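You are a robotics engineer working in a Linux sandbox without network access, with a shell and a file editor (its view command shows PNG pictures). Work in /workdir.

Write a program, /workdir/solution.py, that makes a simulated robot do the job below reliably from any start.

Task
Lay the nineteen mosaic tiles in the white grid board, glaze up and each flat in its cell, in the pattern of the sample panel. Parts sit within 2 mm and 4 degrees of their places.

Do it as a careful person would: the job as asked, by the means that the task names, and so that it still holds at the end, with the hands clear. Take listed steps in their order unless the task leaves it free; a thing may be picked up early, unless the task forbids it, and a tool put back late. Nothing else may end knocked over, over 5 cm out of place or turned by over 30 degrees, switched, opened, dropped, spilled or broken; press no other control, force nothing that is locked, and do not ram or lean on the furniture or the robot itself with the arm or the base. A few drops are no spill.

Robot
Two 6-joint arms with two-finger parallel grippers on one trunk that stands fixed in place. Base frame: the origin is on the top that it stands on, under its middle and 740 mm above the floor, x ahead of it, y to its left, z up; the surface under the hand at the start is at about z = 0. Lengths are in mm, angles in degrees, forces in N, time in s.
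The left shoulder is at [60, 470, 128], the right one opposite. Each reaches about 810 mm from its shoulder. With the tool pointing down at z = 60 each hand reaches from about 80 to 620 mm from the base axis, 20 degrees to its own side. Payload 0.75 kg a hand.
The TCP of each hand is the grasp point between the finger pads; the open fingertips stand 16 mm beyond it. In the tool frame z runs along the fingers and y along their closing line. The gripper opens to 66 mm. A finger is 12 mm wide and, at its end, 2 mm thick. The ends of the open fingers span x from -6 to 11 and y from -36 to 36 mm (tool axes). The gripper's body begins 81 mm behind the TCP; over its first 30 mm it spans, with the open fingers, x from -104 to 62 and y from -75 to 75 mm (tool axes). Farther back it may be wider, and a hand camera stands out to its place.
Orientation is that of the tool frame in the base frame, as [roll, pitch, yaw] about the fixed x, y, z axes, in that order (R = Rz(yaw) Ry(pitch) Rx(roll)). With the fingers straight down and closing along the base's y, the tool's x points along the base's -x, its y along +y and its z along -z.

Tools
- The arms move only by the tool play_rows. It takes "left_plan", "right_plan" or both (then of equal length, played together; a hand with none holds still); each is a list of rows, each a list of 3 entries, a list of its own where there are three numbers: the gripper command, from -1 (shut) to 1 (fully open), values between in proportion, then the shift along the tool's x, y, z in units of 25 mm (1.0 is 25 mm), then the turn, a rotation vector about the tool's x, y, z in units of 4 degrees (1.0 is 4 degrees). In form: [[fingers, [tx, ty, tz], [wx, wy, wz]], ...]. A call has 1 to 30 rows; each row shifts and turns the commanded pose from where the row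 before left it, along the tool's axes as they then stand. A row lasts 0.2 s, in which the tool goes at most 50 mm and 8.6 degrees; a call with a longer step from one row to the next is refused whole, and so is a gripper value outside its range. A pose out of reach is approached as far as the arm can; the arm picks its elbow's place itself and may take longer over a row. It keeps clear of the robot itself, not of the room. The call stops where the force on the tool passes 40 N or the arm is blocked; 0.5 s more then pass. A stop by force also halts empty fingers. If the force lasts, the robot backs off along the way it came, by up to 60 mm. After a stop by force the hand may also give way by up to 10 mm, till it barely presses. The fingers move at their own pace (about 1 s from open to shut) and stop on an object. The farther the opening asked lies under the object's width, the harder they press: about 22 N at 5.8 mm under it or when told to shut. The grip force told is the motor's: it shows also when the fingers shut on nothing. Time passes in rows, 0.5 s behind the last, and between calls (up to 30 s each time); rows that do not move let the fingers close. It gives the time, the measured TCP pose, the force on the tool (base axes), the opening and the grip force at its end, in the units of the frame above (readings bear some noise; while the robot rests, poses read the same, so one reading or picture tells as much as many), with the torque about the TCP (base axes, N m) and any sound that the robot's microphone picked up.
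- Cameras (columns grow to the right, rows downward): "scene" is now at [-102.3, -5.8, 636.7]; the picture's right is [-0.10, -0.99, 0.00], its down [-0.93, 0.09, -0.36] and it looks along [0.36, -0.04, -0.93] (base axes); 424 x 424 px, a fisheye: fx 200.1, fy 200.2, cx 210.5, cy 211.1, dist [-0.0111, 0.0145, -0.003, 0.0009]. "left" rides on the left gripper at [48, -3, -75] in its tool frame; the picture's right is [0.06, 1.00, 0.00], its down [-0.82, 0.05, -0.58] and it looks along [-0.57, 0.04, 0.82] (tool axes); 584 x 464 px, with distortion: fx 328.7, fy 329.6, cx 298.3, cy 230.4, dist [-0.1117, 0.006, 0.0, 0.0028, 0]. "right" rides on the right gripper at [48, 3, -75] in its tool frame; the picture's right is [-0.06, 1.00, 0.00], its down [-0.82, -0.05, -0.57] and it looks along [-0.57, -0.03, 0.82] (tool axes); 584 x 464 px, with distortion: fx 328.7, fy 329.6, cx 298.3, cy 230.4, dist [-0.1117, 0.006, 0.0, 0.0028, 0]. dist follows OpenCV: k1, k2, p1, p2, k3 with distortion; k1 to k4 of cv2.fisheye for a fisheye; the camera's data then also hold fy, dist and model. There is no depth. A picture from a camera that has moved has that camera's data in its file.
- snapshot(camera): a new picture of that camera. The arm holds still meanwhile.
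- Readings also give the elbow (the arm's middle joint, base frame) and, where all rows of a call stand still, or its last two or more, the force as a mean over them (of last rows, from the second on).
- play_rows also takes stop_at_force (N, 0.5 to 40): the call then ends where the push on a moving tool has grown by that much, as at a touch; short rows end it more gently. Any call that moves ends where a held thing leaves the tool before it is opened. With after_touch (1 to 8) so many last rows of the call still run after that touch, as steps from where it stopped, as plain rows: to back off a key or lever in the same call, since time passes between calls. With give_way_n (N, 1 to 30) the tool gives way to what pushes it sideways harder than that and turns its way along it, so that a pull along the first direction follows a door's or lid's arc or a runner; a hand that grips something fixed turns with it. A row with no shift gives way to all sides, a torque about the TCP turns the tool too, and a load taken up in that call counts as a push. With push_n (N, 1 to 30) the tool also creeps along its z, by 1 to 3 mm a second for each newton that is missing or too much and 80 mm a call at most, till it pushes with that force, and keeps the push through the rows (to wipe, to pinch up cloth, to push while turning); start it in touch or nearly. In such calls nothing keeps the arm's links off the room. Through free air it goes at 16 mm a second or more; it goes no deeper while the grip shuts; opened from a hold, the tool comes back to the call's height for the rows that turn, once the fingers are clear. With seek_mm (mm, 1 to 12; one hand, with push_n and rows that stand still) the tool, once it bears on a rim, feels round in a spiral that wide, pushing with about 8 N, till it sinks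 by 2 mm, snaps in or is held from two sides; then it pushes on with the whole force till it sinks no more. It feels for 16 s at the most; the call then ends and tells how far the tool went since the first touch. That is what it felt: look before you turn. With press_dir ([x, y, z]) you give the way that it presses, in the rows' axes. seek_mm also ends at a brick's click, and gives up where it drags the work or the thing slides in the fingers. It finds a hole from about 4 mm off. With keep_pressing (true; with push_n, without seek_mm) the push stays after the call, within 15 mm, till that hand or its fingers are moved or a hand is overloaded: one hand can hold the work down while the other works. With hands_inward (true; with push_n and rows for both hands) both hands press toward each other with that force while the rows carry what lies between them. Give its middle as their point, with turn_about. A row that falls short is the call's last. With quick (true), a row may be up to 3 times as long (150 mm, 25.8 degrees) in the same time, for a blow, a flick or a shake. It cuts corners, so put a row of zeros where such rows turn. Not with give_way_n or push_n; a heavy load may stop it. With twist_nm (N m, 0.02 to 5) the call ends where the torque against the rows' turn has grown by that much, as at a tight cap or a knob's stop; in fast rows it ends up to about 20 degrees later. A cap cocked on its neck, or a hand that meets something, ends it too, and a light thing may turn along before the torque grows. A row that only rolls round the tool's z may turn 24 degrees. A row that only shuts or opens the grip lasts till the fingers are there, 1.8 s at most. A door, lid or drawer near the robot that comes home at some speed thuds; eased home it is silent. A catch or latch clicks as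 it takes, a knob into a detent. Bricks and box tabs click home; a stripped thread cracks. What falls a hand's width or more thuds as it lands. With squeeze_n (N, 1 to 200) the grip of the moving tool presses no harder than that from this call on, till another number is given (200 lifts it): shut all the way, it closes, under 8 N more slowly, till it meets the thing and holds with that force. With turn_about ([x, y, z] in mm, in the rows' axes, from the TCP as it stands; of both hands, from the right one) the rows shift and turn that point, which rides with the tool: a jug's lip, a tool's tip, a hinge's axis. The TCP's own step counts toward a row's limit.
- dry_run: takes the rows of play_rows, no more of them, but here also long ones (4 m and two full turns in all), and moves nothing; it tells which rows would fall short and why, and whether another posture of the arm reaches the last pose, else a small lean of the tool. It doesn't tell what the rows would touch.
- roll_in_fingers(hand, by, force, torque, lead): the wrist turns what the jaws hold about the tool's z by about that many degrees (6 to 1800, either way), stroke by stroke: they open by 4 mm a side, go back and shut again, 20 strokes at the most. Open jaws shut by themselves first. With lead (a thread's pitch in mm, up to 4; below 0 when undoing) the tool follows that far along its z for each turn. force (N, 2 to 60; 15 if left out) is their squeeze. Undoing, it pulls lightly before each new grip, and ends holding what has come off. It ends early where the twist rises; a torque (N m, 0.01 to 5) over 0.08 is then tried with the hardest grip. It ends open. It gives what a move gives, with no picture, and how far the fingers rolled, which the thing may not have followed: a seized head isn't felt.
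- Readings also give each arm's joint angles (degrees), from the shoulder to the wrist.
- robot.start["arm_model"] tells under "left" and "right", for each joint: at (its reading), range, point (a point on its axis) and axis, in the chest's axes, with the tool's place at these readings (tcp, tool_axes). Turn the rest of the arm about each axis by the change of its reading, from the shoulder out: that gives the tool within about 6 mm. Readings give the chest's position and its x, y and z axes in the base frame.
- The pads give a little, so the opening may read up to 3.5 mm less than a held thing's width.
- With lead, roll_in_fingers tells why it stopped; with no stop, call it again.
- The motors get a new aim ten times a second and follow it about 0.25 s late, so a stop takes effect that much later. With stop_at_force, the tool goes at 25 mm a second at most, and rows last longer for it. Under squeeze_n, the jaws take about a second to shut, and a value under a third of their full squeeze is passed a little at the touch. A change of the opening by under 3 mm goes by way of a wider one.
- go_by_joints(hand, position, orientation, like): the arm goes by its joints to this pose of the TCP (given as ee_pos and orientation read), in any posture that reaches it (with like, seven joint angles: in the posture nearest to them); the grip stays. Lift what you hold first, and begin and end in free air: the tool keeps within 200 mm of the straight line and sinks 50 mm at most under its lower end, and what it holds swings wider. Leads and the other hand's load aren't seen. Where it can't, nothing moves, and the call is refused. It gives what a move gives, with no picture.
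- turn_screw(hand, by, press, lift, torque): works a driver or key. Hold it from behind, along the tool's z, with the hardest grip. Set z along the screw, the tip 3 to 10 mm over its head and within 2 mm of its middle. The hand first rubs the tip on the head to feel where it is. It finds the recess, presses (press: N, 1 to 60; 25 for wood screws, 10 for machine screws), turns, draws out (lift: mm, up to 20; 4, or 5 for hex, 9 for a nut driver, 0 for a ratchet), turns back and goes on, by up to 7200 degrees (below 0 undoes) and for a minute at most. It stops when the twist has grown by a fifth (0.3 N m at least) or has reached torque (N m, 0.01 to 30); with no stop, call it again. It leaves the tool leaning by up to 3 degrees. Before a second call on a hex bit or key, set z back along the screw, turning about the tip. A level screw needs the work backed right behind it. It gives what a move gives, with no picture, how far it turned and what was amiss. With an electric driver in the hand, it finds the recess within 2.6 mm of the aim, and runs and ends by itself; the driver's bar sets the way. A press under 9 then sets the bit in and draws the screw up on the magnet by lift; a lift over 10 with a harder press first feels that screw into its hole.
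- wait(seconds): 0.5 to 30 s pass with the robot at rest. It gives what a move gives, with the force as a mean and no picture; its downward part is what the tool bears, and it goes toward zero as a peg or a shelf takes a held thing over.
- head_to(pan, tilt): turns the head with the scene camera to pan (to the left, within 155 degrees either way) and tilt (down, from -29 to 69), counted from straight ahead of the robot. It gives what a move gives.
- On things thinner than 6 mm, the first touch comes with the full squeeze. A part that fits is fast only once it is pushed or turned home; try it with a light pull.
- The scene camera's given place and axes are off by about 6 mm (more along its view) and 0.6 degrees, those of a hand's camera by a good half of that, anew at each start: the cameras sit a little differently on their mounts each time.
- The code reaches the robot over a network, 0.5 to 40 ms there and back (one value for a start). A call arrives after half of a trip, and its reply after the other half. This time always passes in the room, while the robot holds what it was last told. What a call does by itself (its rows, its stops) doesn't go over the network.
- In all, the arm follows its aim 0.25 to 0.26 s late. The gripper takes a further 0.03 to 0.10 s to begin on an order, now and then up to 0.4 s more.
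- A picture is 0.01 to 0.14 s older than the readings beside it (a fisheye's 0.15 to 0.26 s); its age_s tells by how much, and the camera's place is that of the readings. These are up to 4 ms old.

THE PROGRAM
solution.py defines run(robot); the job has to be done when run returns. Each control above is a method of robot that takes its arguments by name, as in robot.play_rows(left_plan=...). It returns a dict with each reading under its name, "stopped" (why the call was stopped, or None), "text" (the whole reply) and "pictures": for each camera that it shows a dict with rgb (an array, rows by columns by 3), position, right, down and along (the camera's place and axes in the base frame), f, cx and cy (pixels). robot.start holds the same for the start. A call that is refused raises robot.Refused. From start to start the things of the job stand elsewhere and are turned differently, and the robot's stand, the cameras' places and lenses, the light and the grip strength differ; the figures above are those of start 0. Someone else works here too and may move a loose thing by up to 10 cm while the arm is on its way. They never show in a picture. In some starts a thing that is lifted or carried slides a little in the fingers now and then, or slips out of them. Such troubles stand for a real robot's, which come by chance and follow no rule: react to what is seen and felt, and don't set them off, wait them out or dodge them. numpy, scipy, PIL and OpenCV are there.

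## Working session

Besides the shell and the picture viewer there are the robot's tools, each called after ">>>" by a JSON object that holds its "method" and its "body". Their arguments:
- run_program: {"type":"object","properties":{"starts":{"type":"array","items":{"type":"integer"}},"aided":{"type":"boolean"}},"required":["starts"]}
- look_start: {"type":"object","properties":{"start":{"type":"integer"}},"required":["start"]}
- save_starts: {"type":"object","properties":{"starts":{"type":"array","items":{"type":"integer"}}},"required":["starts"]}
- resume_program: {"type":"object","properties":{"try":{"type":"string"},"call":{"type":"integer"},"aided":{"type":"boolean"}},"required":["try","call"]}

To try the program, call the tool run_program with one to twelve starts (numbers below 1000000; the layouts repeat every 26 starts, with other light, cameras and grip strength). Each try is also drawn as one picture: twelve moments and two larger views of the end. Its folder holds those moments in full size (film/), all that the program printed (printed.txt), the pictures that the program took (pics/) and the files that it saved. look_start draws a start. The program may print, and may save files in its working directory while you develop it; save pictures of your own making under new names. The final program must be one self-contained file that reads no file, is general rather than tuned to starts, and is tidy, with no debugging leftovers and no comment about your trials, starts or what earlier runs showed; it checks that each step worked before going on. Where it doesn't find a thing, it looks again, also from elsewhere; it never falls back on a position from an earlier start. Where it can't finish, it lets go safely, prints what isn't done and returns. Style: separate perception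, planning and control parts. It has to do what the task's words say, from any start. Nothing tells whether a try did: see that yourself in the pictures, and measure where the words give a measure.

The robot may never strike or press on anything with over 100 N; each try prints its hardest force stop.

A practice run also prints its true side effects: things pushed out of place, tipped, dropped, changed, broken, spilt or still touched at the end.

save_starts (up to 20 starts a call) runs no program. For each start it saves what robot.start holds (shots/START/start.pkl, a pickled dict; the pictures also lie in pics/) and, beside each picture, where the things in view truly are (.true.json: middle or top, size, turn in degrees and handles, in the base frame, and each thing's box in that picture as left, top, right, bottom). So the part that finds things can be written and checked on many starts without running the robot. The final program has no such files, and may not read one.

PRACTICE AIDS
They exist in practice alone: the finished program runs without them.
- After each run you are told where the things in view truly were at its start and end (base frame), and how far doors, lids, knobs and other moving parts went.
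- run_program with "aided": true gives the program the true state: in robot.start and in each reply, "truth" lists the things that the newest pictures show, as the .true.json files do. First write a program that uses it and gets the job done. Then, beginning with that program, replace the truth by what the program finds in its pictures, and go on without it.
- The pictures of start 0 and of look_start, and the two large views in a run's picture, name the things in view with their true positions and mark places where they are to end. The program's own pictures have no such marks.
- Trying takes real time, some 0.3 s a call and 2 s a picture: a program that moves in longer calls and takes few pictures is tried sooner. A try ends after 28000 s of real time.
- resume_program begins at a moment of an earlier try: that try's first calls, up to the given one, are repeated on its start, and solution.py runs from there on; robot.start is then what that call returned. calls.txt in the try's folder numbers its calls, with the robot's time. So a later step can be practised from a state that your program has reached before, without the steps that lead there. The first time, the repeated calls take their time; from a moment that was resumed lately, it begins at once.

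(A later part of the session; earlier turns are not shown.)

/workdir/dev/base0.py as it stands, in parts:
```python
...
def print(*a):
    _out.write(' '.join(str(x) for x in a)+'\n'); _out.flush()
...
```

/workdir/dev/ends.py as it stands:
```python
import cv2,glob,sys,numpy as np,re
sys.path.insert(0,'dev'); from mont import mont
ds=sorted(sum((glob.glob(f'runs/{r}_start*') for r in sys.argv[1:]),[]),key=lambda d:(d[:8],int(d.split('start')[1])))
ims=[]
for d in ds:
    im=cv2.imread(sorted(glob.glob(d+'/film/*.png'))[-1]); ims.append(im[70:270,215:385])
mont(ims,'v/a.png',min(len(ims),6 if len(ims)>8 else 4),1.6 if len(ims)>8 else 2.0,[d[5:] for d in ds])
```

>>> {"method": "run_program", "body": {"starts": [101,102,103,104,105,106,107,108,109,110,111,112]}}

```text
start 101: the program ran to its end; ended at 1014 s after 646 calls; force stops 0; side effects: none; picture: runs/029_start101/film.png
truly, at the start (base frame, mm): grid board middle [317.0, 60.0, 10.0], turned -85.0 degrees; mosaic tile middle [289.0, -352.0, 20.0], turned -71.0 degrees; mosaic tile middle [570.0, 426.0, 20.0], turned -119.0 degrees; mosaic tile middle [491.0, -307.0, 20.0], turned 160.0 degrees; mosaic tile middle [187.0, 372.0, 5.0], turned -177.0 degrees; mosaic tile middle [368.0, 308.0, 20.0], turned 103.0 degrees; mosaic tile middle [385.0, -302.0, 20.0], turned -152.0 degrees; mosaic tile middle [192.0, -374.0, 5.0], turned -136.0 degrees; mosaic tile middle [623.0, -212.0, 5.0], turned -74.0 degrees; mosaic tile middle [378.0, -182.0, 20.0], turned -171.0 degrees; mosaic tile middle [455.0, -448.0, 5.0], turned -61.0 degrees; mosaic tile middle [358.0, -460.0, 5.0], turned -35.0 degrees; mosaic tile middle [512.0, 566.0, 5.0], turned 133.0 degrees; mosaic tile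 middle [200.0, -261.0, 5.0], turned 63.0 degrees; mosaic tile middle [578.0, -308.0, 20.0], turned -23.0 degrees; sample panel middle [629.0, 47.0, 157.0], turned -92.0 degrees
truly, at the end (base frame, mm): grid board middle [317.0, 60.0, 10.0], turned -85.0 degrees; mosaic tile middle [217.0, 107.0, 21.0], turned -145.0 degrees; mosaic tile middle [263.0, 139.0, 21.0], turned -85.0 degrees; mosaic tile middle [326.0, -50.0, 21.0], turned 94.0 degrees; mosaic tile middle [371.0, -18.0, 21.0], turned -146.0 degrees; mosaic tile middle [267.0, 84.0, 21.0], turned 154.0 degrees; mosaic tile middle [362.0, 92.0, 21.0], turned -146.0 degrees; mosaic tile middle [222.0, 52.0, 21.0], turned -146.0 degrees; mosaic tile middle [226.0, -2.0, 21.0], turned -25.0 degrees; mosaic tile middle [272.0, 29.0, 21.0], turned 35.0 degrees; mosaic tile middle [317.0, 60.0, 21.0], turned -25.0 degrees; mosaic tile middle [366.0, 36.0, 21.0], turned 34.0 degrees; mosaic tile middle [408.0, 123.0, 21.0], turned 154.0 degrees; mosaic tile middle [275.0, -26.0, 21.0], turned -145.0 degrees; mosaic tile middle [321.0, 5.0, 21.0], turned 35.0 degrees; mosaic tile middle [313.0, 115.0, 21.0], turned 154.0 degrees
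All 19 tiles lie flat in their cells.

start 102: the program ran to its end; ended at 1085 s after 686 calls; force stops 0; side effects: none; picture: runs/029_start102/film.png
truly, at the start (base frame, mm): grid board middle [345.0, 100.0, 10.0], turned -90.0 degrees; mosaic tile middle [249.0, -310.0, 14.0], turned 42.0 degrees; mosaic tile middle [219.0, 507.0, 14.0], turned -120.0 degrees; mosaic tile middle [421.0, 584.0, 5.0], turned -25.0 degrees; mosaic tile middle [448.0, -169.0, 20.0], turned 68.0 degrees; mosaic tile middle [285.0, 427.0, 20.0], turned -177.0 degrees; mosaic tile middle [559.0, 485.0, 5.0], turned 84.0 degrees; mosaic tile middle [563.0, -128.0, 20.0], turned 41.0 degrees; mosaic tile middle [574.0, -323.0, 20.0], turned 105.0 degrees; mosaic tile middle [188.0, 375.0, 5.0], turned 144.0 degrees; mosaic tile middle [313.0, -220.0, 20.0], turned -105.0 degrees; mosaic tile middle [409.0, 322.0, 20.0], turned 150.0 degrees; mosaic tile middle [193.0, -130.0, 5.0], turned -89.0 degrees; mosaic tile middle [470.0, -322.0, 20.0], turned -122.0 degrees; mosaic tile middle [552.0, -226.0, 20.0], turned 60.0 degrees; mosaic tile middle [325.0, 587.0, 5.0], turned -147.0 degrees
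truly, at the end (base frame, mm): grid board middle [345.0, 100.0, 10.0], turned -90.0 degrees; mosaic tile middle [441.0, 44.0, 21.0], turned -90.0 degrees; mosaic tile middle [441.0, 99.0, 21.0], turned -30.0 degrees; mosaic tile middle [345.0, 210.0, 21.0], turned 90.0 degrees; mosaic tile middle [250.0, 101.0, 21.0], turned 30.0 degrees; mosaic tile middle [393.0, 127.0, 21.0], turned 150.0 degrees; mosaic tile middle [297.0, 127.0, 21.0], turned -90.0 degrees; mosaic tile middle [393.0, 16.0, 21.0], turned 30.0 degrees; mosaic tile middle [249.0, 45.0, 21.0], turned -32.0 degrees; mosaic tile middle [393.0, 72.0, 21.0], turned 30.0 degrees; mosaic tile middle [345.0, 100.0, 21.0], turned 150.0 degrees; mosaic tile middle [297.0, 73.0, 21.0], turned 30.0 degrees; mosaic tile middle [442.0, 155.0, 21.0], turned 90.0 degrees; mosaic tile middle [297.0, 17.0, 21.0], turned 30.0 degrees; mosaic tile middle [345.0, 45.0, 21.0], turned 30.0 degrees; mosaic tile middle [346.0, 155.0, 21.0], turned -90.0 degrees
All 19 tiles lie flat in their cells.

start 103: the program ran to its end; ended at 1026 s after 657 calls; force stops 0; side effects: none; picture: runs/029_start103/film.png
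truly, at the start (base frame, mm): grid board middle [344.0, 89.0, 10.0], turned -90.0 degrees; mosaic tile middle [282.0, -458.0, 18.0], turned 172.0 degrees; mosaic tile middle [259.0, 401.0, 20.0], turned 84.0 degrees; mosaic tile middle [453.0, 356.0, 20.0], turned -27.0 degrees; mosaic tile middle [390.0, -166.0, 20.0], turned 128.0 degrees; mosaic tile middle [479.0, 600.0, 5.0], turned -18.0 degrees; mosaic tile middle [183.0, 315.0, 5.0], turned -99.0 degrees; mosaic tile middle [521.0, -215.0, 20.0], turned -76.0 degrees; mosaic tile middle [410.0, -418.0, 18.0], turned -143.0 degrees; mosaic tile middle [193.0, 518.0, 13.0], turned 15.0 degrees; mosaic tile middle [524.0, -130.0, 20.0], turned -125.0 degrees; mosaic tile middle [356.0, 597.0, 5.0], turned 170.0 degrees; mosaic tile middle [218.0, -205.0, 20.0], turned -120.0 degrees; mosaic tile middle [490.0, -333.0, 20.0], turned -88.0 degrees; mosaic tile middle [570.0, -278.0, 20.0], turned -167.0 degrees; mosaic tile middle [365.0, 408.0, 20.0], turned -106.0 degrees
truly, at the end (base frame, mm): grid board middle [344.0, 89.0, 10.0], turned -90.0 degrees; mosaic tile middle [345.0, -22.0, 21.0], turned 31.0 degrees; mosaic tile middle [295.0, 172.0, 21.0], turned 150.0 degrees; mosaic tile middle [344.0, 199.0, 21.0], turned 30.0 degrees; mosaic tile middle [440.0, 90.0, 21.0], turned -90.0 degrees; mosaic tile middle [343.0, 145.0, 21.0], turned 31.0 degrees; mosaic tile middle [392.0, 62.0, 21.0], turned -150.0 degrees; mosaic tile middle [297.0, 6.0, 21.0], turned 90.0 degrees; mosaic tile middle [249.0, 33.0, 21.0], turned -149.0 degrees; mosaic tile middle [344.0, 34.0, 21.0], turned -150.0 degrees; mosaic tile middle [344.0, 88.0, 21.0], turned -149.0 degrees; mosaic tile middle [391.0, 117.0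, 21.0], turned -150.0 degrees; mosaic tile middle [248.0, 143.0, 21.0], turned -150.0 degrees; mosaic tile middle [249.0, 88.0, 21.0], turned 91.0 degrees; mosaic tile middle [297.0, 62.0, 21.0], turned 150.0 degrees; mosaic tile middle [296.0, 116.0, 21.0], turned -30.0 degrees
All 19 tiles lie flat in their cells.

start 104: the program ran to its end; ended at 978 s after 637 calls; force stops 0; side effects: none; picture: runs/029_start104/film.png
truly, at the start (base frame, mm): grid board middle [363.0, 96.0, 10.0], turned -90.0 degrees; mosaic tile middle [450.0, -285.0, 20.0], turned 26.0 degrees; mosaic tile middle [554.0, -252.0, 20.0], turned -143.0 degrees; mosaic tile middle [372.0, 287.0, 20.0], turned -94.0 degrees; mosaic tile middle [290.0, -226.0, 20.0], turned -149.0 degrees; mosaic tile middle [419.0, -381.0, 14.0], turned -134.0 degrees; mosaic tile middle [543.0, 554.0, 5.0], turned 43.0 degrees; mosaic tile middle [544.0, -139.0, 20.0], turned -98.0 degrees; mosaic tile middle [191.0, 350.0, 5.0], turned -136.0 degrees; mosaic tile middle [247.0, -123.0, 20.0], turned -176.0 degrees; mosaic tile middle [624.0, -150.0, 5.0], turned -161.0 degrees; mosaic tile middle [193.0, -259.0, 5.0], turned -139.0 degrees; mosaic tile middle [303.0, -403.0, 5.0], turned -36.0 degrees; mosaic tile middle [560.0, 405.0, 5.0], turned -10.0 degrees; mosaic tile middle [403.0, -201.0, 20.0], turned 176.0 degrees; firing batt middle [413.0, -226.0, 8.0], turned -90.0 degrees
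truly, at the end (base frame, mm): grid board middle [363.0, 96.0, 10.0], turned -90.0 degrees; mosaic tile middle [267.0, 40.0, 21.0], turned 90.0 degrees; mosaic tile middle [411.0, 179.0, 21.0], turned 149.0 degrees; mosaic tile middle [267.0, 151.0, 21.0], turned 90.0 degrees; mosaic tile middle [267.0, 96.0, 21.0], turned -91.0 degrees; mosaic tile middle [315.0, 124.0, 21.0], turned 150.0 degrees; mosaic tile middle [410.0, 69.0, 21.0], turned 150.0 degrees; mosaic tile middle [459.0, 96.0, 21.0], turned -90.0 degrees; mosaic tile middle [363.0, -14.0, 21.0], turned -150.0 degrees; mosaic tile middle [364.0, 151.0, 21.0], turned 90.0 degrees; mosaic tile middle [363.0, 96.0, 21.0], turned -152.0 degrees; mosaic tile middle [315.0, 68.0, 21.0], turned -150.0 degrees; mosaic tile middle [459.0, 152.0, 21.0], turned 150.0 degrees; mosaic tile middle [315.0, 13.0, 21.0], turned -90.0 degrees; mosaic tile middle [364.0, 41.0, 21.0], turned -30.0 degrees; mosaic tile middle [410.0, 123.0, 21.0], turned -30.0 degrees
All 19 tiles lie flat in their cells.

start 105: the program ran to its end; ended at 1083 s after 671 calls; force stops 0; side effects: none; picture: runs/029_start105/film.png
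truly, at the start (base frame, mm): grid board middle [313.0, 93.0, 10.0], turned -90.0 degrees; mosaic tile middle [455.0, -371.0, 14.0], turned 79.0 degrees; mosaic tile middle [275.0, 569.0, 15.0], turned -116.0 degrees; mosaic tile middle [485.0, 435.0, 5.0], turned -10.0 degrees; mosaic tile middle [189.0, -108.0, 20.0], turned 76.0 degrees; mosaic tile middle [259.0, 410.0, 20.0], turned -121.0 degrees; mosaic tile middle [385.0, 297.0, 20.0], turned 28.0 degrees; mosaic tile middle [286.0, -407.0, 5.0], turned -95.0 degrees; mosaic tile middle [271.0, -131.0, 20.0], turned 16.0 degrees; mosaic tile middle [489.0, 350.0, 5.0], turned -114.0 degrees; mosaic tile middle [541.0, -250.0, 20.0], turned 143.0 degrees; mosaic tile middle [150.0, 336.0, 5.0], turned -47.0 degrees; mosaic tile middle [142.0, -293.0, 5.0], turned 86.0 degrees; mosaic tile middle [561.0, -114.0, 14.0], turned -171.0 degrees; mosaic tile middle [414.0, -260.0, 20.0], turned -153.0 degrees; mosaic tile middle [181.0, 577.0, 13.0], turned 77.0 degrees
truly, at the end (base frame, mm): grid board middle [313.0, 93.0, 10.0], turned -90.0 degrees; mosaic tile middle [312.0, -18.0, 21.0], turned -30.0 degrees; mosaic tile middle [265.0, 175.0, 21.0], turned -30.0 degrees; mosaic tile middle [409.0, 149.0, 21.0], turned -30.0 degrees; mosaic tile middle [409.0, 93.0, 21.0], turned -30.0 degrees; mosaic tile middle [313.0, 148.0, 21.0], turned 150.0 degrees; mosaic tile middle [361.0, 121.0, 21.0], turned 90.0 degrees; mosaic tile middle [361.0, 10.0, 21.0], turned 150.0 degrees; mosaic tile middle [409.0, 38.0, 21.0], turned 30.0 degrees; mosaic tile middle [265.0, 121.0, 21.0], turned 149.0 degrees; mosaic tile middle [313.0, 93.0, 21.0], turned -30.0 degrees; mosaic tile middle [266.0, 65.0, 21.0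], turned -90.0 degrees; mosaic tile middle [217.0, 38.0, 21.0], turned 150.0 degrees; mosaic tile middle [265.0, 10.0, 21.0], turned -90.0 degrees; mosaic tile middle [361.0, 65.0, 21.0], turned 150.0 degrees; mosaic tile middle [313.0, 38.0, 21.0], turned 90.0 degrees
All 19 tiles lie flat in their cells.

start 106: the program ran to its end; ended at 1119 s after 735 calls; force stops 0; side effects: none; picture: runs/029_start106/film.png
truly, at the start (base frame, mm): grid board middle [319.0, 104.0, 10.0], turned -2.0 degrees; mosaic tile middle [216.0, -299.0, 15.0], turned -122.0 degrees; mosaic tile middle [457.0, 505.0, 20.0], turned -90.0 degrees; mosaic tile middle [521.0, 312.0, 14.0], turned -60.0 degrees; mosaic tile middle [394.0, -135.0, 20.0], turned -54.0 degrees; mosaic tile middle [370.0, 478.0, 20.0], turned 140.0 degrees; mosaic tile middle [283.0, 331.0, 20.0], turned -93.0 degrees; mosaic tile middle [365.0, -234.0, 20.0], turned -147.0 degrees; mosaic tile middle [358.0, -382.0, 5.0], turned 50.0 degrees; mosaic tile middle [283.0, 418.0, 20.0], turned -96.0 degrees; mosaic tile middle [199.0, -134.0, 5.0], turned 112.0 degrees; mosaic tile middle [194.0, 521.0, 5.0], turned 164.0 degrees; mosaic tile middle [549.0, -120.0, 20.0], turned 165.0 degrees; mosaic tile middle [283.0, -115.0, 20.0], turned 84.0 degrees; mosaic tile middle [564.0, -239.0, 20.0], turned -165.0 degrees; mosaic tile middle [405.0, 595.0, 5.0], turned 27.0 degrees
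truly, at the end (base frame, mm): grid board middle [320.0, 104.0, 10.0], turned -2.0 degrees; mosaic tile middle [430.0, 100.0, 21.0], turned 118.0 degrees; mosaic tile middle [323.0, 200.0, 21.0], turned -62.0 degrees; mosaic tile middle [378.0, 199.0, 21.0], turned 178.0 degrees; mosaic tile middle [401.0, 54.0, 21.0], turned 118.0 degrees; mosaic tile middle [349.0, 151.0, 21.0], turned -2.0 degrees; mosaic tile middle [375.0, 103.0, 21.0], turned 178.0 degrees; mosaic tile middle [235.0, 59.0, 21.0], turned -62.0 degrees; mosaic tile middle [209.0, 108.0, 21.0], turned -122.0 degrees; mosaic tile middle [264.0, 106.0, 21.0], turned 178.0 degrees; mosaic tile middle [319.0, 104.0, 21.0], turned -2.0 degrees; mosaic tile middle [345.0, 56.0, 21.0], turned 118.0 degrees; mosaic tile middle [261.0, 10.0, 21.0], turned -122.0 degrees; mosaic tile middle [404.0, 150.0, 21.0], turned 118.0 degrees; mosaic tile middle [290.0, 58.0, 21.0], turned 178.0 degrees; mosaic tile middle [294.0, 153.0, 21.0], turned 118.0 degrees
All 19 tiles lie flat in their cells.

start 107: the program ran to its end; ended at 1021 s after 666 calls; force stops 0; side effects: none; picture: runs/029_start107/film.png
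truly, at the start (base frame, mm): grid board middle [303.0, 81.0, 10.0], turned 91.0 degrees; mosaic tile middle [186.0, -360.0, 19.0], turned -130.0 degrees; mosaic tile middle [465.0, 526.0, 16.0], turned 118.0 degrees; mosaic tile middle [491.0, 329.0, 5.0], turned -157.0 degrees; mosaic tile middle [325.0, -139.0, 20.0], turned -97.0 degrees; mosaic tile middle [272.0, 304.0, 20.0], turned -175.0 degrees; mosaic tile middle [351.0, 498.0, 20.0], turned 168.0 degrees; mosaic tile middle [286.0, -222.0, 20.0], turned 133.0 degrees; mosaic tile middle [397.0, -396.0, 5.0], turned 57.0 degrees; mosaic tile middle [205.0, 426.0, 20.0], turned 27.0 degrees; mosaic tile middle [505.0, -341.0, 20.0], turned 177.0 degrees; mosaic tile middle [282.0, 594.0, 5.0], turned -168.0 degrees; mosaic tile middle [152.0, -149.0, 5.0], turned 26.0 degrees; mosaic tile middle [276.0, -309.0, 20.0], turned 91.0 degrees; mosaic tile middle [445.0, -252.0, 20.0], turned 121.0 degrees; mosaic tile middle [516.0, 416.0, 5.0], turned 18.0 degrees
truly, at the end (base frame, mm): grid board middle [302.0, 80.0, 10.0], turned 91.0 degrees; mosaic tile middle [303.0, -30.0, 21.0], turned 30.0 degrees; mosaic tile middle [254.0, 162.0, 21.0], turned -30.0 degrees; mosaic tile middle [207.0, 24.0, 21.0], turned 31.0 degrees; mosaic tile middle [398.0, 81.0, 21.0], turned 31.0 degrees; mosaic tile middle [351.0, 53.0, 21.0], turned 151.0 degrees; mosaic tile middle [349.0, 108.0, 21.0], turned 90.0 degrees; mosaic tile middle [207.0, 79.0, 21.0], turned 31.0 degrees; mosaic tile middle [399.0, 26.0, 21.0], turned -149.0 degrees; mosaic tile middle [303.0, 25.0, 21.0], turned -29.0 degrees; mosaic tile middle [302.0, 80.0, 21.0], turned -29.0 degrees; mosaic tile middle [302.0, 136.0, 21.0], turned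 -149.0 degrees; mosaic tile middle [398.0, 137.0, 21.0], turned 30.0 degrees; mosaic tile middle [351.0, -2.0, 21.0], turned 90.0 degrees; mosaic tile middle [255.0, 52.0, 21.0], turned 150.0 degrees; mosaic tile middle [254.0, 108.0, 21.0], turned -90.0 degrees
All 19 tiles lie flat in their cells.

start 108: the program ran to its end; ended at 1000 s after 646 calls; force stops 0; side effects: none; picture: runs/029_start108/film.png
truly, at the start (base frame, mm): grid board middle [295.0, 75.0, 10.0], turned 176.0 degrees; mosaic tile middle [253.0, -411.0, 16.0], turned -3.0 degrees; mosaic tile middle [555.0, 420.0, 5.0], turned 171.0 degrees; mosaic tile middle [494.0, 331.0, 20.0], turned 153.0 degrees; mosaic tile middle [446.0, -399.0, 14.0], turned 63.0 degrees; mosaic tile middle [281.0, 329.0, 20.0], turned 80.0 degrees; mosaic tile middle [394.0, 491.0, 20.0], turned -91.0 degrees; mosaic tile middle [278.0, -261.0, 20.0], turned -91.0 degrees; mosaic tile middle [459.0, -298.0, 20.0], turned 69.0 degrees; mosaic tile middle [197.0, 308.0, 5.0], turned -93.0 degrees; mosaic tile middle [488.0, -175.0, 20.0], turned -52.0 degrees; mosaic tile middle [502.0, 594.0, 5.0], turned 174.0 degrees; mosaic tile middle [149.0, -198.0, 20.0], turned 107.0 degrees; mosaic tile middle [353.0, -388.0, 20.0], turned -80.0 degrees; mosaic tile middle [352.0, -253.0, 20.0], turned -168.0 degrees; mosaic tile middle [377.0, 585.0, 5.0], turned -179.0 degrees
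truly, at the end (base frame, mm): grid board middle [295.0, 75.0, 10.0], turned 176.0 degrees; mosaic tile middle [344.0, -24.0, 21.0], turned -3.0 degrees; mosaic tile middle [302.0, 170.0, 21.0], turned -4.0 degrees; mosaic tile middle [246.0, 174.0, 21.0], turned 56.0 degrees; mosaic tile middle [209.0, 33.0, 21.0], turned -124.0 degrees; mosaic tile middle [350.0, 71.0, 21.0], turned -4.0 degrees; mosaic tile middle [239.0, 78.0, 21.0], turned -64.0 degrees; mosaic tile middle [215.0, 129.0, 21.0], turned 116.0 degrees; mosaic tile middle [234.0, -16.0, 21.0], turned 176.0 degrees; mosaic tile middle [264.0, 29.0, 21.0], turned 176.0 degrees; mosaic tile middle [295.0, 75.0, 21.0], turned -64.0 degrees; mosaic tile middle [271.0, 125.0, 21.0], turned 176.0 degrees; mosaic tile middle [405.0, 67.0, 21.0], turned 56.0 degrees; mosaic tile middle [381.0, 117.0, 21.0], turned 116.0 degrees; mosaic tile middle [319.0, 26.0, 21.0], turned -64.0 degrees; mosaic tile middle [325.0, 120.0, 21.0], turned -124.0 degrees
All 19 tiles lie flat in their cells.

start 109: the program ran to its end; ended at 1020 s after 671 calls; force stops 0; side effects: none; picture: runs/029_start109/film.png
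truly, at the start (base frame, mm): grid board middle [321.0, 35.0, 10.0], turned -94.0 degrees; mosaic tile middle [284.0, -447.0, 20.0], turned 25.0 degrees; mosaic tile middle [194.0, 503.0, 5.0], turned -121.0 degrees; mosaic tile middle [489.0, 270.0, 20.0], turned 5.0 degrees; mosaic tile middle [301.0, -314.0, 20.0], turned -180.0 degrees; mosaic tile middle [410.0, 322.0, 20.0], turned 4.0 degrees; mosaic tile middle [529.0, 403.0, 5.0], turned -75.0 degrees; mosaic tile middle [391.0, -420.0, 20.0], turned 63.0 degrees; mosaic tile middle [559.0, -367.0, 20.0], turned 93.0 degrees; mosaic tile middle [234.0, 345.0, 20.0], turned -98.0 degrees; mosaic tile middle [607.0, -241.0, 15.0], turned 125.0 degrees; mosaic tile middle [585.0, 310.0, 5.0], turned 93.0 degrees; mosaic tile middle [286.0, -233.0, 20.0], turned -92.0 degrees; mosaic tile middle [533.0, -452.0, 15.0], turned -116.0 degrees; mosaic tile middle [206.0, -279.0, 5.0], turned 160.0 degrees; mosaic tile middle [333.0, 532.0, 5.0], turned -89.0 degrees
truly, at the end (base frame, mm): grid board middle [321.0, 35.0, 10.0], turned -94.0 degrees; mosaic tile middle [314.0, -75.0, 21.0], turned 26.0 degrees; mosaic tile middle [373.0, 115.0, 21.0], turned 146.0 degrees; mosaic tile middle [228.0, 96.0, 21.0], turned -34.0 degrees; mosaic tile middle [226.0, 41.0, 21.0], turned -34.0 degrees; mosaic tile middle [271.0, 11.0, 21.0], turned -34.0 degrees; mosaic tile middle [275.0, 65.0, 21.0], turned -153.0 degrees; mosaic tile middle [268.0, -44.0, 21.0], turned -154.0 degrees; mosaic tile middle [413.0, -26.0, 21.0], turned 26.0 degrees; mosaic tile middle [370.0, 60.0, 21.0], turned -34.0 degrees; mosaic tile middle [321.0, 35.0, 21.0], turned 86.0 degrees; mosaic tile middle [367.0, 4.0, 21.0], turned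 -94.0 degrees; mosaic tile middle [420.0, 84.0, 21.0], turned 26.0 degrees; mosaic tile middle [363.0, -50.0, 21.0], turned -34.0 degrees; mosaic tile middle [318.0, -19.0, 21.0], turned -154.0 degrees; mosaic tile middle [324.0, 91.0, 21.0], turned 147.0 degrees
All 19 tiles lie flat in their cells.

start 110: the program ran to its end; ended at 1090 s after 685 calls; force stops 0; side effects: none; picture: runs/029_start110/film.png
truly, at the start (base frame, mm): grid board middle [363.0, 96.0, 10.0], turned -90.0 degrees; mosaic tile middle [283.0, -313.0, 20.0], turned -100.0 degrees; mosaic tile middle [547.0, 338.0, 5.0], turned -160.0 degrees; mosaic tile middle [370.0, -139.0, 20.0], turned -97.0 degrees; mosaic tile middle [523.0, 526.0, 14.0], turned 0.0 degrees; mosaic tile middle [318.0, 306.0, 20.0], turned 85.0 degrees; mosaic tile middle [198.0, -318.0, 5.0], turned 92.0 degrees; mosaic tile middle [275.0, -111.0, 20.0], turned 45.0 degrees; mosaic tile middle [268.0, 603.0, 5.0], turned 115.0 degrees; mosaic tile middle [509.0, -359.0, 20.0], turned -147.0 degrees; mosaic tile middle [422.0, 296.0, 20.0], turned 28.0 degrees; mosaic tile middle [468.0, -142.0, 20.0], turned -167.0 degrees; mosaic tile middle [311.0, -398.0, 5.0], turned -69.0 degrees; mosaic tile middle [639.0, -163.0, 5.0], turned 55.0 degrees; mosaic tile middle [199.0, 452.0, 5.0], turned -50.0 degrees; mosaic tile middle [227.0, -222.0, 17.0], turned -136.0 degrees
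truly, at the end (base frame, mm): grid board middle [363.0, 96.0, 10.0], turned -90.0 degrees; mosaic tile middle [459.0, 41.0, 21.0], turned 150.0 degrees; mosaic tile middle [315.0, 179.0, 21.0], turned 150.0 degrees; mosaic tile middle [267.0, 151.0, 21.0], turned -29.0 degrees; mosaic tile middle [411.0, 14.0, 21.0], turned -150.0 degrees; mosaic tile middle [315.0, 69.0, 21.0], turned 150.0 degrees; mosaic tile middle [315.0, 124.0, 21.0], turned 150.0 degrees; mosaic tile middle [267.0, 96.0, 21.0], turned -30.0 degrees; mosaic tile middle [458.0, 152.0, 21.0], turned 30.0 degrees; mosaic tile middle [363.0, 152.0, 21.0], turned 30.0 degrees; mosaic tile middle [363.0, 97.0, 21.0], turned 30.0 degrees; mosaic tile middle [410.0, 124.0, 21.0], turned 30.0 degrees; mosaic tile middle [363.0, -14.0, 21.0], turned -90.0 degrees; mosaic tile middle [316.0, 14.0, 21.0], turned 150.0 degrees; mosaic tile middle [364.0, 41.0, 21.0], turned 90.0 degrees; mosaic tile middle [410.0, 69.0, 21.0], turned -151.0 degrees
All 19 tiles lie flat in their cells.

start 111: the program ran to its end; ended at 1060 s after 678 calls; force stops 0; side effects: none; picture: runs/029_start111/film.png
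truly, at the start (base frame, mm): grid board middle [337.0, 96.0, 10.0], turned -92.0 degrees; mosaic tile middle [283.0, -313.0, 20.0], turned -100.0 degrees; mosaic tile middle [193.0, 507.0, 5.0], turned 45.0 degrees; mosaic tile middle [593.0, 320.0, 5.0], turned -172.0 degrees; mosaic tile middle [356.0, -113.0, 20.0], turned -53.0 degrees; mosaic tile middle [208.0, 331.0, 5.0], turned 114.0 degrees; mosaic tile middle [411.0, -234.0, 20.0], turned -117.0 degrees; mosaic tile middle [214.0, -136.0, 14.0], turned 126.0 degrees; mosaic tile middle [323.0, 377.0, 20.0], turned 121.0 degrees; mosaic tile middle [584.0, -170.0, 20.0], turned -17.0 degrees; mosaic tile middle [545.0, 442.0, 5.0], turned -179.0 degrees; mosaic tile middle [264.0, -406.0, 5.0], turned -59.0 degrees; mosaic tile middle [414.0, -328.0, 20.0], turned 58.0 degrees; mosaic tile middle [541.0, -266.0, 20.0], turned -124.0 degrees; mosaic tile middle [277.0, 562.0, 16.0], turned 90.0 degrees; mosaic tile middle [191.0, -276.0, 5.0], turned 115.0 degrees
truly, at the end (base frame, mm): grid board middle [337.0, 96.0, 10.0], turned -92.0 degrees; mosaic tile middle [239.0, 45.0, 21.0], turned -32.0 degrees; mosaic tile middle [389.0, 177.0, 21.0], turned -32.0 degrees; mosaic tile middle [341.0, 207.0, 21.0], turned 88.0 degrees; mosaic tile middle [241.0, 99.0, 21.0], turned -152.0 degrees; mosaic tile middle [340.0, 152.0, 21.0], turned 28.0 degrees; mosaic tile middle [288.0, 71.0, 21.0], turned 88.0 degrees; mosaic tile middle [433.0, 93.0, 21.0], turned 28.0 degrees; mosaic tile middle [333.0, -15.0, 21.0], turned -32.0 degrees; mosaic tile middle [386.0, 122.0, 21.0], turned 88.0 degrees; mosaic tile middle [337.0, 97.0, 21.0], turned -32.0 degrees; mosaic tile middle [290.0, 126.0, 21.0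], turned 28.0 degrees; mosaic tile middle [430.0, 38.0, 21.0], turned 88.0 degrees; mosaic tile middle [286.0, 15.0, 21.0], turned 88.0 degrees; mosaic tile middle [335.0, 41.0, 21.0], turned -92.0 degrees; mosaic tile middle [384.0, 67.0, 21.0], turned 28.0 degrees
All 19 tiles lie flat in their cells.

start 112: the program ran to its end; ended at 936 s after 640 calls; force stops 0; side effects: none; picture: runs/029_start112/film.png
truly, at the start (base frame, mm): grid board middle [288.0, 37.0, 10.0], turned 97.0 degrees; mosaic tile middle [307.0, -278.0, 20.0], turned -104.0 degrees; mosaic tile middle [464.0, 551.0, 5.0], turned -27.0 degrees; mosaic tile middle [576.0, 252.0, 5.0], turned -129.0 degrees; mosaic tile middle [545.0, -377.0, 20.0], turned -170.0 degrees; mosaic tile middle [370.0, 368.0, 20.0], turned -88.0 degrees; mosaic tile middle [215.0, 284.0, 14.0], turned -123.0 degrees; mosaic tile middle [452.0, -455.0, 5.0], turned 147.0 degrees; mosaic tile middle [429.0, -269.0, 20.0], turned -177.0 degrees; mosaic tile middle [284.0, 437.0, 20.0], turned 75.0 degrees; mosaic tile middle [621.0, -248.0, 5.0], turned -20.0 degrees; mosaic tile middle [352.0, 263.0, 20.0], turned -59.0 degrees; mosaic tile middle [186.0, -272.0, 5.0], turned -106.0 degrees; mosaic tile middle [457.0, -363.0, 20.0], turned -96.0 degrees; mosaic tile middle [533.0, -261.0, 20.0], turned 180.0 degrees; mosaic tile middle [198.0, 407.0, 5.0], turned 168.0 degrees
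truly, at the end (base frame, mm): grid board middle [288.0, 37.0, 10.0], turned 97.0 degrees; mosaic tile middle [199.0, -28.0, 21.0], turned -144.0 degrees; mosaic tile middle [327.0, 125.0, 21.0], turned -24.0 degrees; mosaic tile middle [276.0, 147.0, 21.0], turned 157.0 degrees; mosaic tile middle [192.0, 27.0, 21.0], turned -83.0 degrees; mosaic tile middle [332.0, 70.0, 21.0], turned 156.0 degrees; mosaic tile middle [339.0, 15.0, 21.0], turned -24.0 degrees; mosaic tile middle [250.0, -50.0, 21.0], turned 36.0 degrees; mosaic tile middle [389.0, -6.0, 21.0], turned 157.0 degrees; mosaic tile middle [282.0, 92.0, 21.0], turned 156.0 degrees; mosaic tile middle [288.0, 38.0, 21.0], turned 36.0 degrees; mosaic tile middle [237.0, 59.0, 21.0], turned 36.0 degrees; mosaic tile middle [300.0, -72.0, 21.0], turned -144.0 degrees; mosaic tile middle [383.0, 49.0, 21.0], turned -23.0 degrees; mosaic tile middle [243.0, 5.0, 21.0], turned -144.0 degrees; mosaic tile middle [294.0, -17.0, 21.0], turned -23.0 degrees
All 19 tiles lie flat in their cells.
```

```bash
cd /workdir && ls runs/029_start101 | head; ls runs/029_start101/film; head -c 600 runs/029_start101/calls.txt; echo; for d in runs/029_start*; do echo $d $(grep -c -i "left the tool" $d/calls.txt) $(grep -c -i "stopped" $d/calls.txt); done; grep -rl "truly" runs/029_start101 | head; rm -f v/a.png; python3 dev/ends.py 029
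```

```text
calls.txt
film
film.png
pics
printed.txt
solution.py
00_0s.png
01_19s.png
02_76s.png
03_108s.png
04_170s.png
05_224s.png
06_323s.png
07_404s.png
08_564s.png
09_700s.png
10_914s.png
11_1014s.png
1 2.5 s go_by_joints
2 3.8 s go_by_joints
3 5.0 s head_to
4 5.0 s snapshot
5 11.7 s play_rows
6 11.7 s snapshot
7 19.1 s play_rows
8 19.8 s play_rows
9 19.8 s snapshot
10 22.4 s play_rows
11 22.4 s snapshot
12 29.9 s play_rows
13 31.2 s play_rows
14 31.2 s snapshot
15 39.1 s play_rows
16 39.1 s snapshot
17 41.8 s play_rows
18 41.8 s snapshot
19 49.6 s play_rows
20 51.5 s play_rows
21 52.2 s go_by_joints
22 56.9 s play_rows
23 56.9 s snapshot
24 64.6 s play_rows
25 65.3 s play_rows
26 65.3 s snapshot
27 68.5 s play_rows
28 68.5 s snapshot
29 76.1 s play_rows
30 80.8 s play_rows
31 80.8 s snapsh
runs/029_start101 0 0
runs/029_start102 0 0
runs/029_start103 0 0
runs/029_start104 0 0
runs/029_start105 0 0
runs/029_start106 0 0
runs/029_start107 0 0
runs/029_start108 0 0
runs/029_start109 0 0
runs/029_start110 0 0
runs/029_start111 0 0
runs/029_start112 0 0
runs/029_start101/solution.py
```

View /workdir/v/a.png

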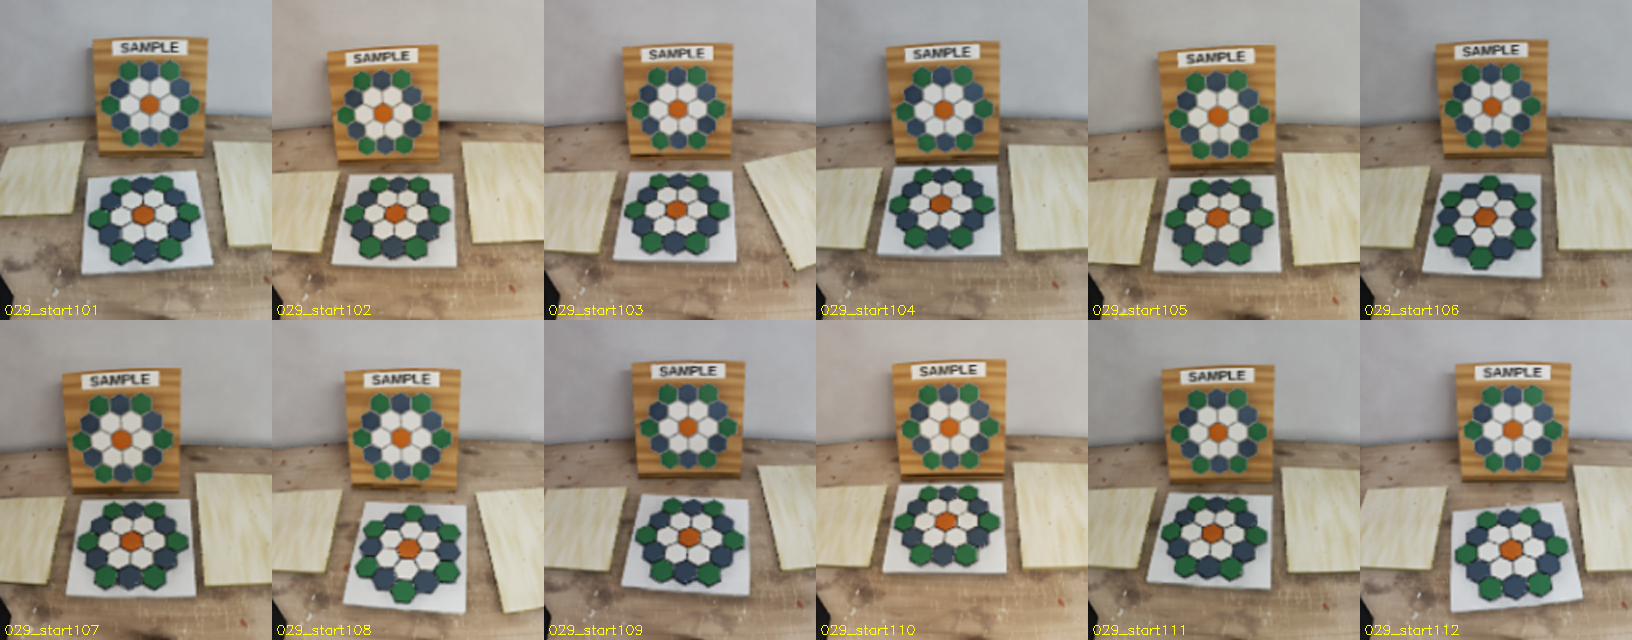

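```bash
cd /workdir && cat > dev/stops.py <<'E'
import sys,glob
for d in sorted(glob.glob(f'runs/{sys.argv[1]}_start*')):
    L=[l.split() for l in open(d+'/calls.txt')]
    t=[float(l[1]) for l in L]; k=[l[3] for l in L]
    print(d[5:],[i+1-2 for i in range(3,len(L)) if k[i]=='go_by_joints' and k[i-1]==k[i-2]=='play_rows' and 0.9<t[i-1]-t[i-2]<1.7 and i>40],end='; ')
print()
E
python3 dev/stops.py 028; python3 dev/stops.py 029
cat > dev/measure.py <<'E'
import sys,numpy as np
F=np.array([[np.cos(a),np.sin(a)] for a in np.radians(np.arange(6)*60)])
C=np.array([a*F[0]+b*F[1] for a in range(-2,3) for b in range(-2,3) if abs(a+b)<=2])*55.2
for line in sys.stdin:
    n,b,*T=[np.array(p.split(),float) for p in line.split(';')]
    T=np.array(T); a=np.radians(b[2]); R=np.array([[np.cos(a),-np.sin(a)],[np.sin(a),np.cos(a)]])
    D=np.linalg.norm(T[:,None,:2]-(C@R.T+b[:2]),axis=2)
    print(int(n[0]),'tiles',len(T),'cells',len(set(D.argmin(1))),'max off %.1f mm'%D.min(1).max(),'max turn %.0f deg'%abs((T[:,2]-b[2]+30)%60-30).max())
E
python3 dev/measure.py <<'E'
101;317 60 -85;217 107 -145;263 139 -85;326 -50 94;371 -18 -146;267 84 154;362 92 -146;222 52 -146;226 -2 -25;272 29 35;317 60 -25;366 36 34;408 123 154;275 -26 -145;321 5 35;313 115 154
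102;345 100 -90;441 44 -90;441 99 -30;345 210 90;250 101 30;393 127 150;297 127 -90;393 16 30;249 45 -32;393 72 30;345 100 150;297 73 30;442 155 90;297 17 30;345 45 30;346 155 -90
103;344 89 -90;345 -22 31;295 172 150;344 199 30;440 90 -90;343 145 31;392 62 -150;297 6 90;249 33 -149;344 34 -150;344 88 -149;391 117 -150;248 143 -150;249 88 91;297 62 150;296 116 -30
104;363 96 -90;267 40 90;411 179 149;267 151 90;267 96 -91;315 124 150;410 69 150;459 96 -90;363 -14 -150;364 151 90;363 96 -152;315 68 -150;459 152 150;315 13 -90;364 41 -30;410 123 -30
105;313 93 -90;312 -18 -30;265 175 -30;409 149 -30;409 93 -30;313 148 150;361 121 90;361 10 150;409 38 30;265 121 149;313 93 -30;266 65 -90;217 38 150;265 10 -90;361 65 150;313 38 90
106;320 104 -2;430 100 118;323 200 -62;378 199 178;401 54 118;349 151 -2;375 103 178;235 59 -62;209 108 -122;264 106 178;319 104 -2;345 56 118;261 10 -122;404 150 118;290 58 178;294 153 118
107;302 80 91;303 -30 30;254 162 -30;207 24 31;398 81 31;351 53 151;349 108 90;207 79 31;399 26 -149;303 25 -29;302 80 -29;302 136 -149;398 137 30;351 -2 90;255 52 150;254 108 -90
108;295 75 176;344 -24 -3;302 170 -4;246 174 56;209 33 -124;350 71 -4;239 78 -64;215 129 116;234 -16 176;264 29 176;295 75 -64;271 125 176;405 67 56;381 117 116;319 26 -64;325 120 -124
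109;321 35 -94;314 -75 26;373 115 146;228 96 -34;226 41 -34;271 11 -34;275 65 -153;268 -44 -154;413 -26 26;370 60 -34;321 35 86;367 4 -94;420 84 26;363 -50 -34;318 -19 -154;324 91 147
110;363 96 -90;459 41 150;315 179 150;267 151 -29;411 14 -150;315 69 150;315 124 150;267 96 -30;458 152 30;363 152 30;363 97 30;410 124 30;363 -14 -90;316 14 150;364 41 90;410 69 -151
111;337 96 -92;239 45 -32;389 177 -32;341 207 88;241 99 -152;340 152 28;288 71 88;433 93 28;333 -15 -32;386 122 88;337 97 -32;290 126 28;430 38 88;286 15 88;335 41 -92;384 67 28
112;288 37 97;199 -28 -144;327 125 -24;276 147 157;192 27 -83;332 70 156;339 15 -24;250 -50 36;389 -6 157;282 92 156;288 38 36;237 59 36;300 -72 -144;383 49 -23;243 5 -144;294 -17 -23
E
```

```text
028_start100 [327, 468, 634]; 028_start89 [194]; 028_start90 [360]; 028_start91 [301, 337, 579]; 028_start92 [316, 373]; 028_start93 [317, 572, 627]; 028_start94 [217, 292, 490]; 028_start95 [380, 550]; 028_start96 [110, 341, 384, 508, 627, 666]; 028_start97 [577]; 028_start98 [405]; 028_start99 [177, 327, 472, 615]; 
029_start101 [370, 644]; 029_start102 [120, 205, 629, 684]; 029_start103 [291, 326, 359, 599]; 029_start104 [324, 580]; 029_start105 [168, 357, 614]; 029_start106 []; 029_start107 [289, 321, 610]; 029_start108 [321]; 029_start109 [426, 536, 634]; 029_start110 [308, 336, 370, 437, 496, 628]; 029_start111 [101, 350, 384]; 029_start112 [461, 604]; 
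101 tiles 15 cells 15 max off 1.7 mm max turn 1 deg
102 tiles 15 cells 15 max off 1.4 mm max turn 2 deg
103 tiles 15 cells 15 max off 1.3 mm max turn 1 deg
104 tiles 15 cells 15 max off 1.0 mm max turn 2 deg
105 tiles 15 cells 15 max off 1.2 mm max turn 1 deg
106 tiles 15 cells 15 max off 1.5 mm max turn 0 deg
107 tiles 15 cells 15 max off 1.4 mm max turn 1 deg
108 tiles 15 cells 15 max off 1.3 mm max turn 1 deg
109 tiles 15 cells 15 max off 1.6 mm max turn 1 deg
110 tiles 15 cells 15 max off 1.1 mm max turn 1 deg
111 tiles 15 cells 15 max off 1.4 mm max turn 0 deg
112 tiles 15 cells 15 max off 2.0 mm max turn 1 deg
```

```bash
cd /workdir && ls runs/029_start101/pics | head -8; ls runs/029_start101/pics | grep -c png; grep -c snapshot runs/029_start101/calls.txt; grep -c head_to runs/029_start101/calls.txt; ls runs/029_start101/pics | tail -4
python3 - <<'E'
import numpy as np, itertools
F=np.array([[np.cos(a),np.sin(a)] for a in np.radians(np.arange(6)*60)])
C=np.array([a*F[0]+b*F[1] for a in range(-2,3) for b in range(-2,3) if abs(a+b)<=2])*55.2
for line in ["112;288 37 97;199 -28 -144;327 125 -24;276 147 157;192 27 -83;332 70 156;339 15 -24;250 -50 36;389 -6 157;282 92 156;288 38 36;237 59 36;300 -72 -144;383 49 -23;243 5 -144;294 -17 -23",
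"101;317 60 -85;217 107 -145;263 139 -85;326 -50 94;371 -18 -146;267 84 154;362 92 -146;222 52 -146;226 -2 -25;272 29 35;317 60 -25;366 36 34;408 123 154;275 -26 -145;321 5 35;313 115 154"]:
    n,b,*T=[np.array(p.split(),float) for p in line.split(';')]; T=np.array(T); out=[]
    for d in itertools.product(np.linspace(-.5,.5,11),repeat=3):
        c=b+d; a=np.radians(c[2]); R=np.array([[np.cos(a),-np.sin(a)],[np.sin(a),np.cos(a)]])
        D=np.linalg.norm(T[:,None,:2]-(C@R.T+c[:2]),axis=2).min(1); out.append((np.mean(D**2),D.max(),c))
    print(n,min(out,key=lambda o:o[0]), 'mean tile turn vs board', np.mean((T[:,2]-b[2]+30)%60-30))
E
```

```text
000_left.json
000_left.png
000_right.json
000_right.png
000_scene.json
000_scene.png
005_scene.json
005_scene.png
212
209
2
689_left.json
689_left.png
691_left.json
691_left.png
[112.] (np.float64(0.3611576823609166), np.float64(0.9922681142714393), array([287.9,  37.5,  96.5])) mean tile turn vs board -0.6666666666666666
[101.] (np.float64(0.2971908851739065), np.float64(0.9258298347754198), array([316.9,  60.2, -85.4])) mean tile turn vs board -0.5333333333333333
```

```bash
cd /workdir && cat > dev/stops.py <<'E'
import sys,glob,os
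for d in sorted(glob.glob(f'runs/{sys.argv[1]}_start*')):
    L=[l.split() for l in open(d+'/calls.txt')]
    t=[float(l[1]) for l in L]; k=[l[3] for l in L]
    cams=[os.path.basename(p)[:-4].split('_')[1] for p in sorted(glob.glob(d+'/pics/*.png'),key=lambda p:int(os.path.basename(p).split('_')[0]))][3:]
    S=[i for i in range(len(L)) if k[i]=='snapshot']; assert len(S)==len(cams),(d,len(S),len(cams))
    cam=dict(zip(S,cams)); out=[]
    for i in range(40,len(L)):
        if k[i]=='go_by_joints' and k[i-1]==k[i-2]=='play_rows' and 0.9<t[i-1]-t[i-2]<1.9:
            before=[s for s in S if s<i][-1]; after=[s for s in S if s>i]
            if after and cam[before]==cam[after[0]]: out.append(i-1)
    print(d[5:],out,end='; ')
print()
E
python3 dev/stops.py 028; python3 dev/stops.py 029
```

```text
028_start100 [327]; 028_start89 []; 028_start90 []; 028_start91 []; 028_start92 [373]; 028_start93 []; 028_start94 [490]; 028_start95 []; 028_start96 [110, 508]; 028_start97 []; 028_start98 []; 028_start99 [177, 327, 472]; 
029_start101 []; 029_start102 [120, 205]; 029_start103 []; 029_start104 []; 029_start105 [168]; 029_start106 []; 029_start107 []; 029_start108 []; 029_start109 [536]; 029_start110 [437]; 029_start111 []; 029_start112 []; 
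```

```bash
cd /workdir && cat > dev/stopshow.py <<'E'
import sys,glob,os,cv2,numpy as np
cols=[]
for a in sys.argv[1:]:
    d,c=a.split(':'); d='runs/'+d; c=int(c)
    k=[l.split()[3] for l in open(d+'/calls.txt')]
    P=sorted(glob.glob(d+'/pics/*.png'),key=lambda p:int(os.path.basename(p).split('_')[0]))[3:]
    S=[i for i in range(len(k)) if k[i]=='snapshot']; j=max(n for n,s in enumerate(S) if s<c-1)
    ims=[cv2.resize(cv2.imread(P[n]),(292,232)) for n in (j,j+1)]
    cv2.putText(ims[0],a,(4,16),0,0.5,(0,255,255),1); cols.append(np.vstack(ims))
cv2.imwrite('v/a.png',np.hstack(cols))
E
rm -f v/a.png; python3 dev/stopshow.py 029_start102:120 029_start102:205 029_start105:168 029_start109:536 029_start110:437
```

```text
(no output)
```

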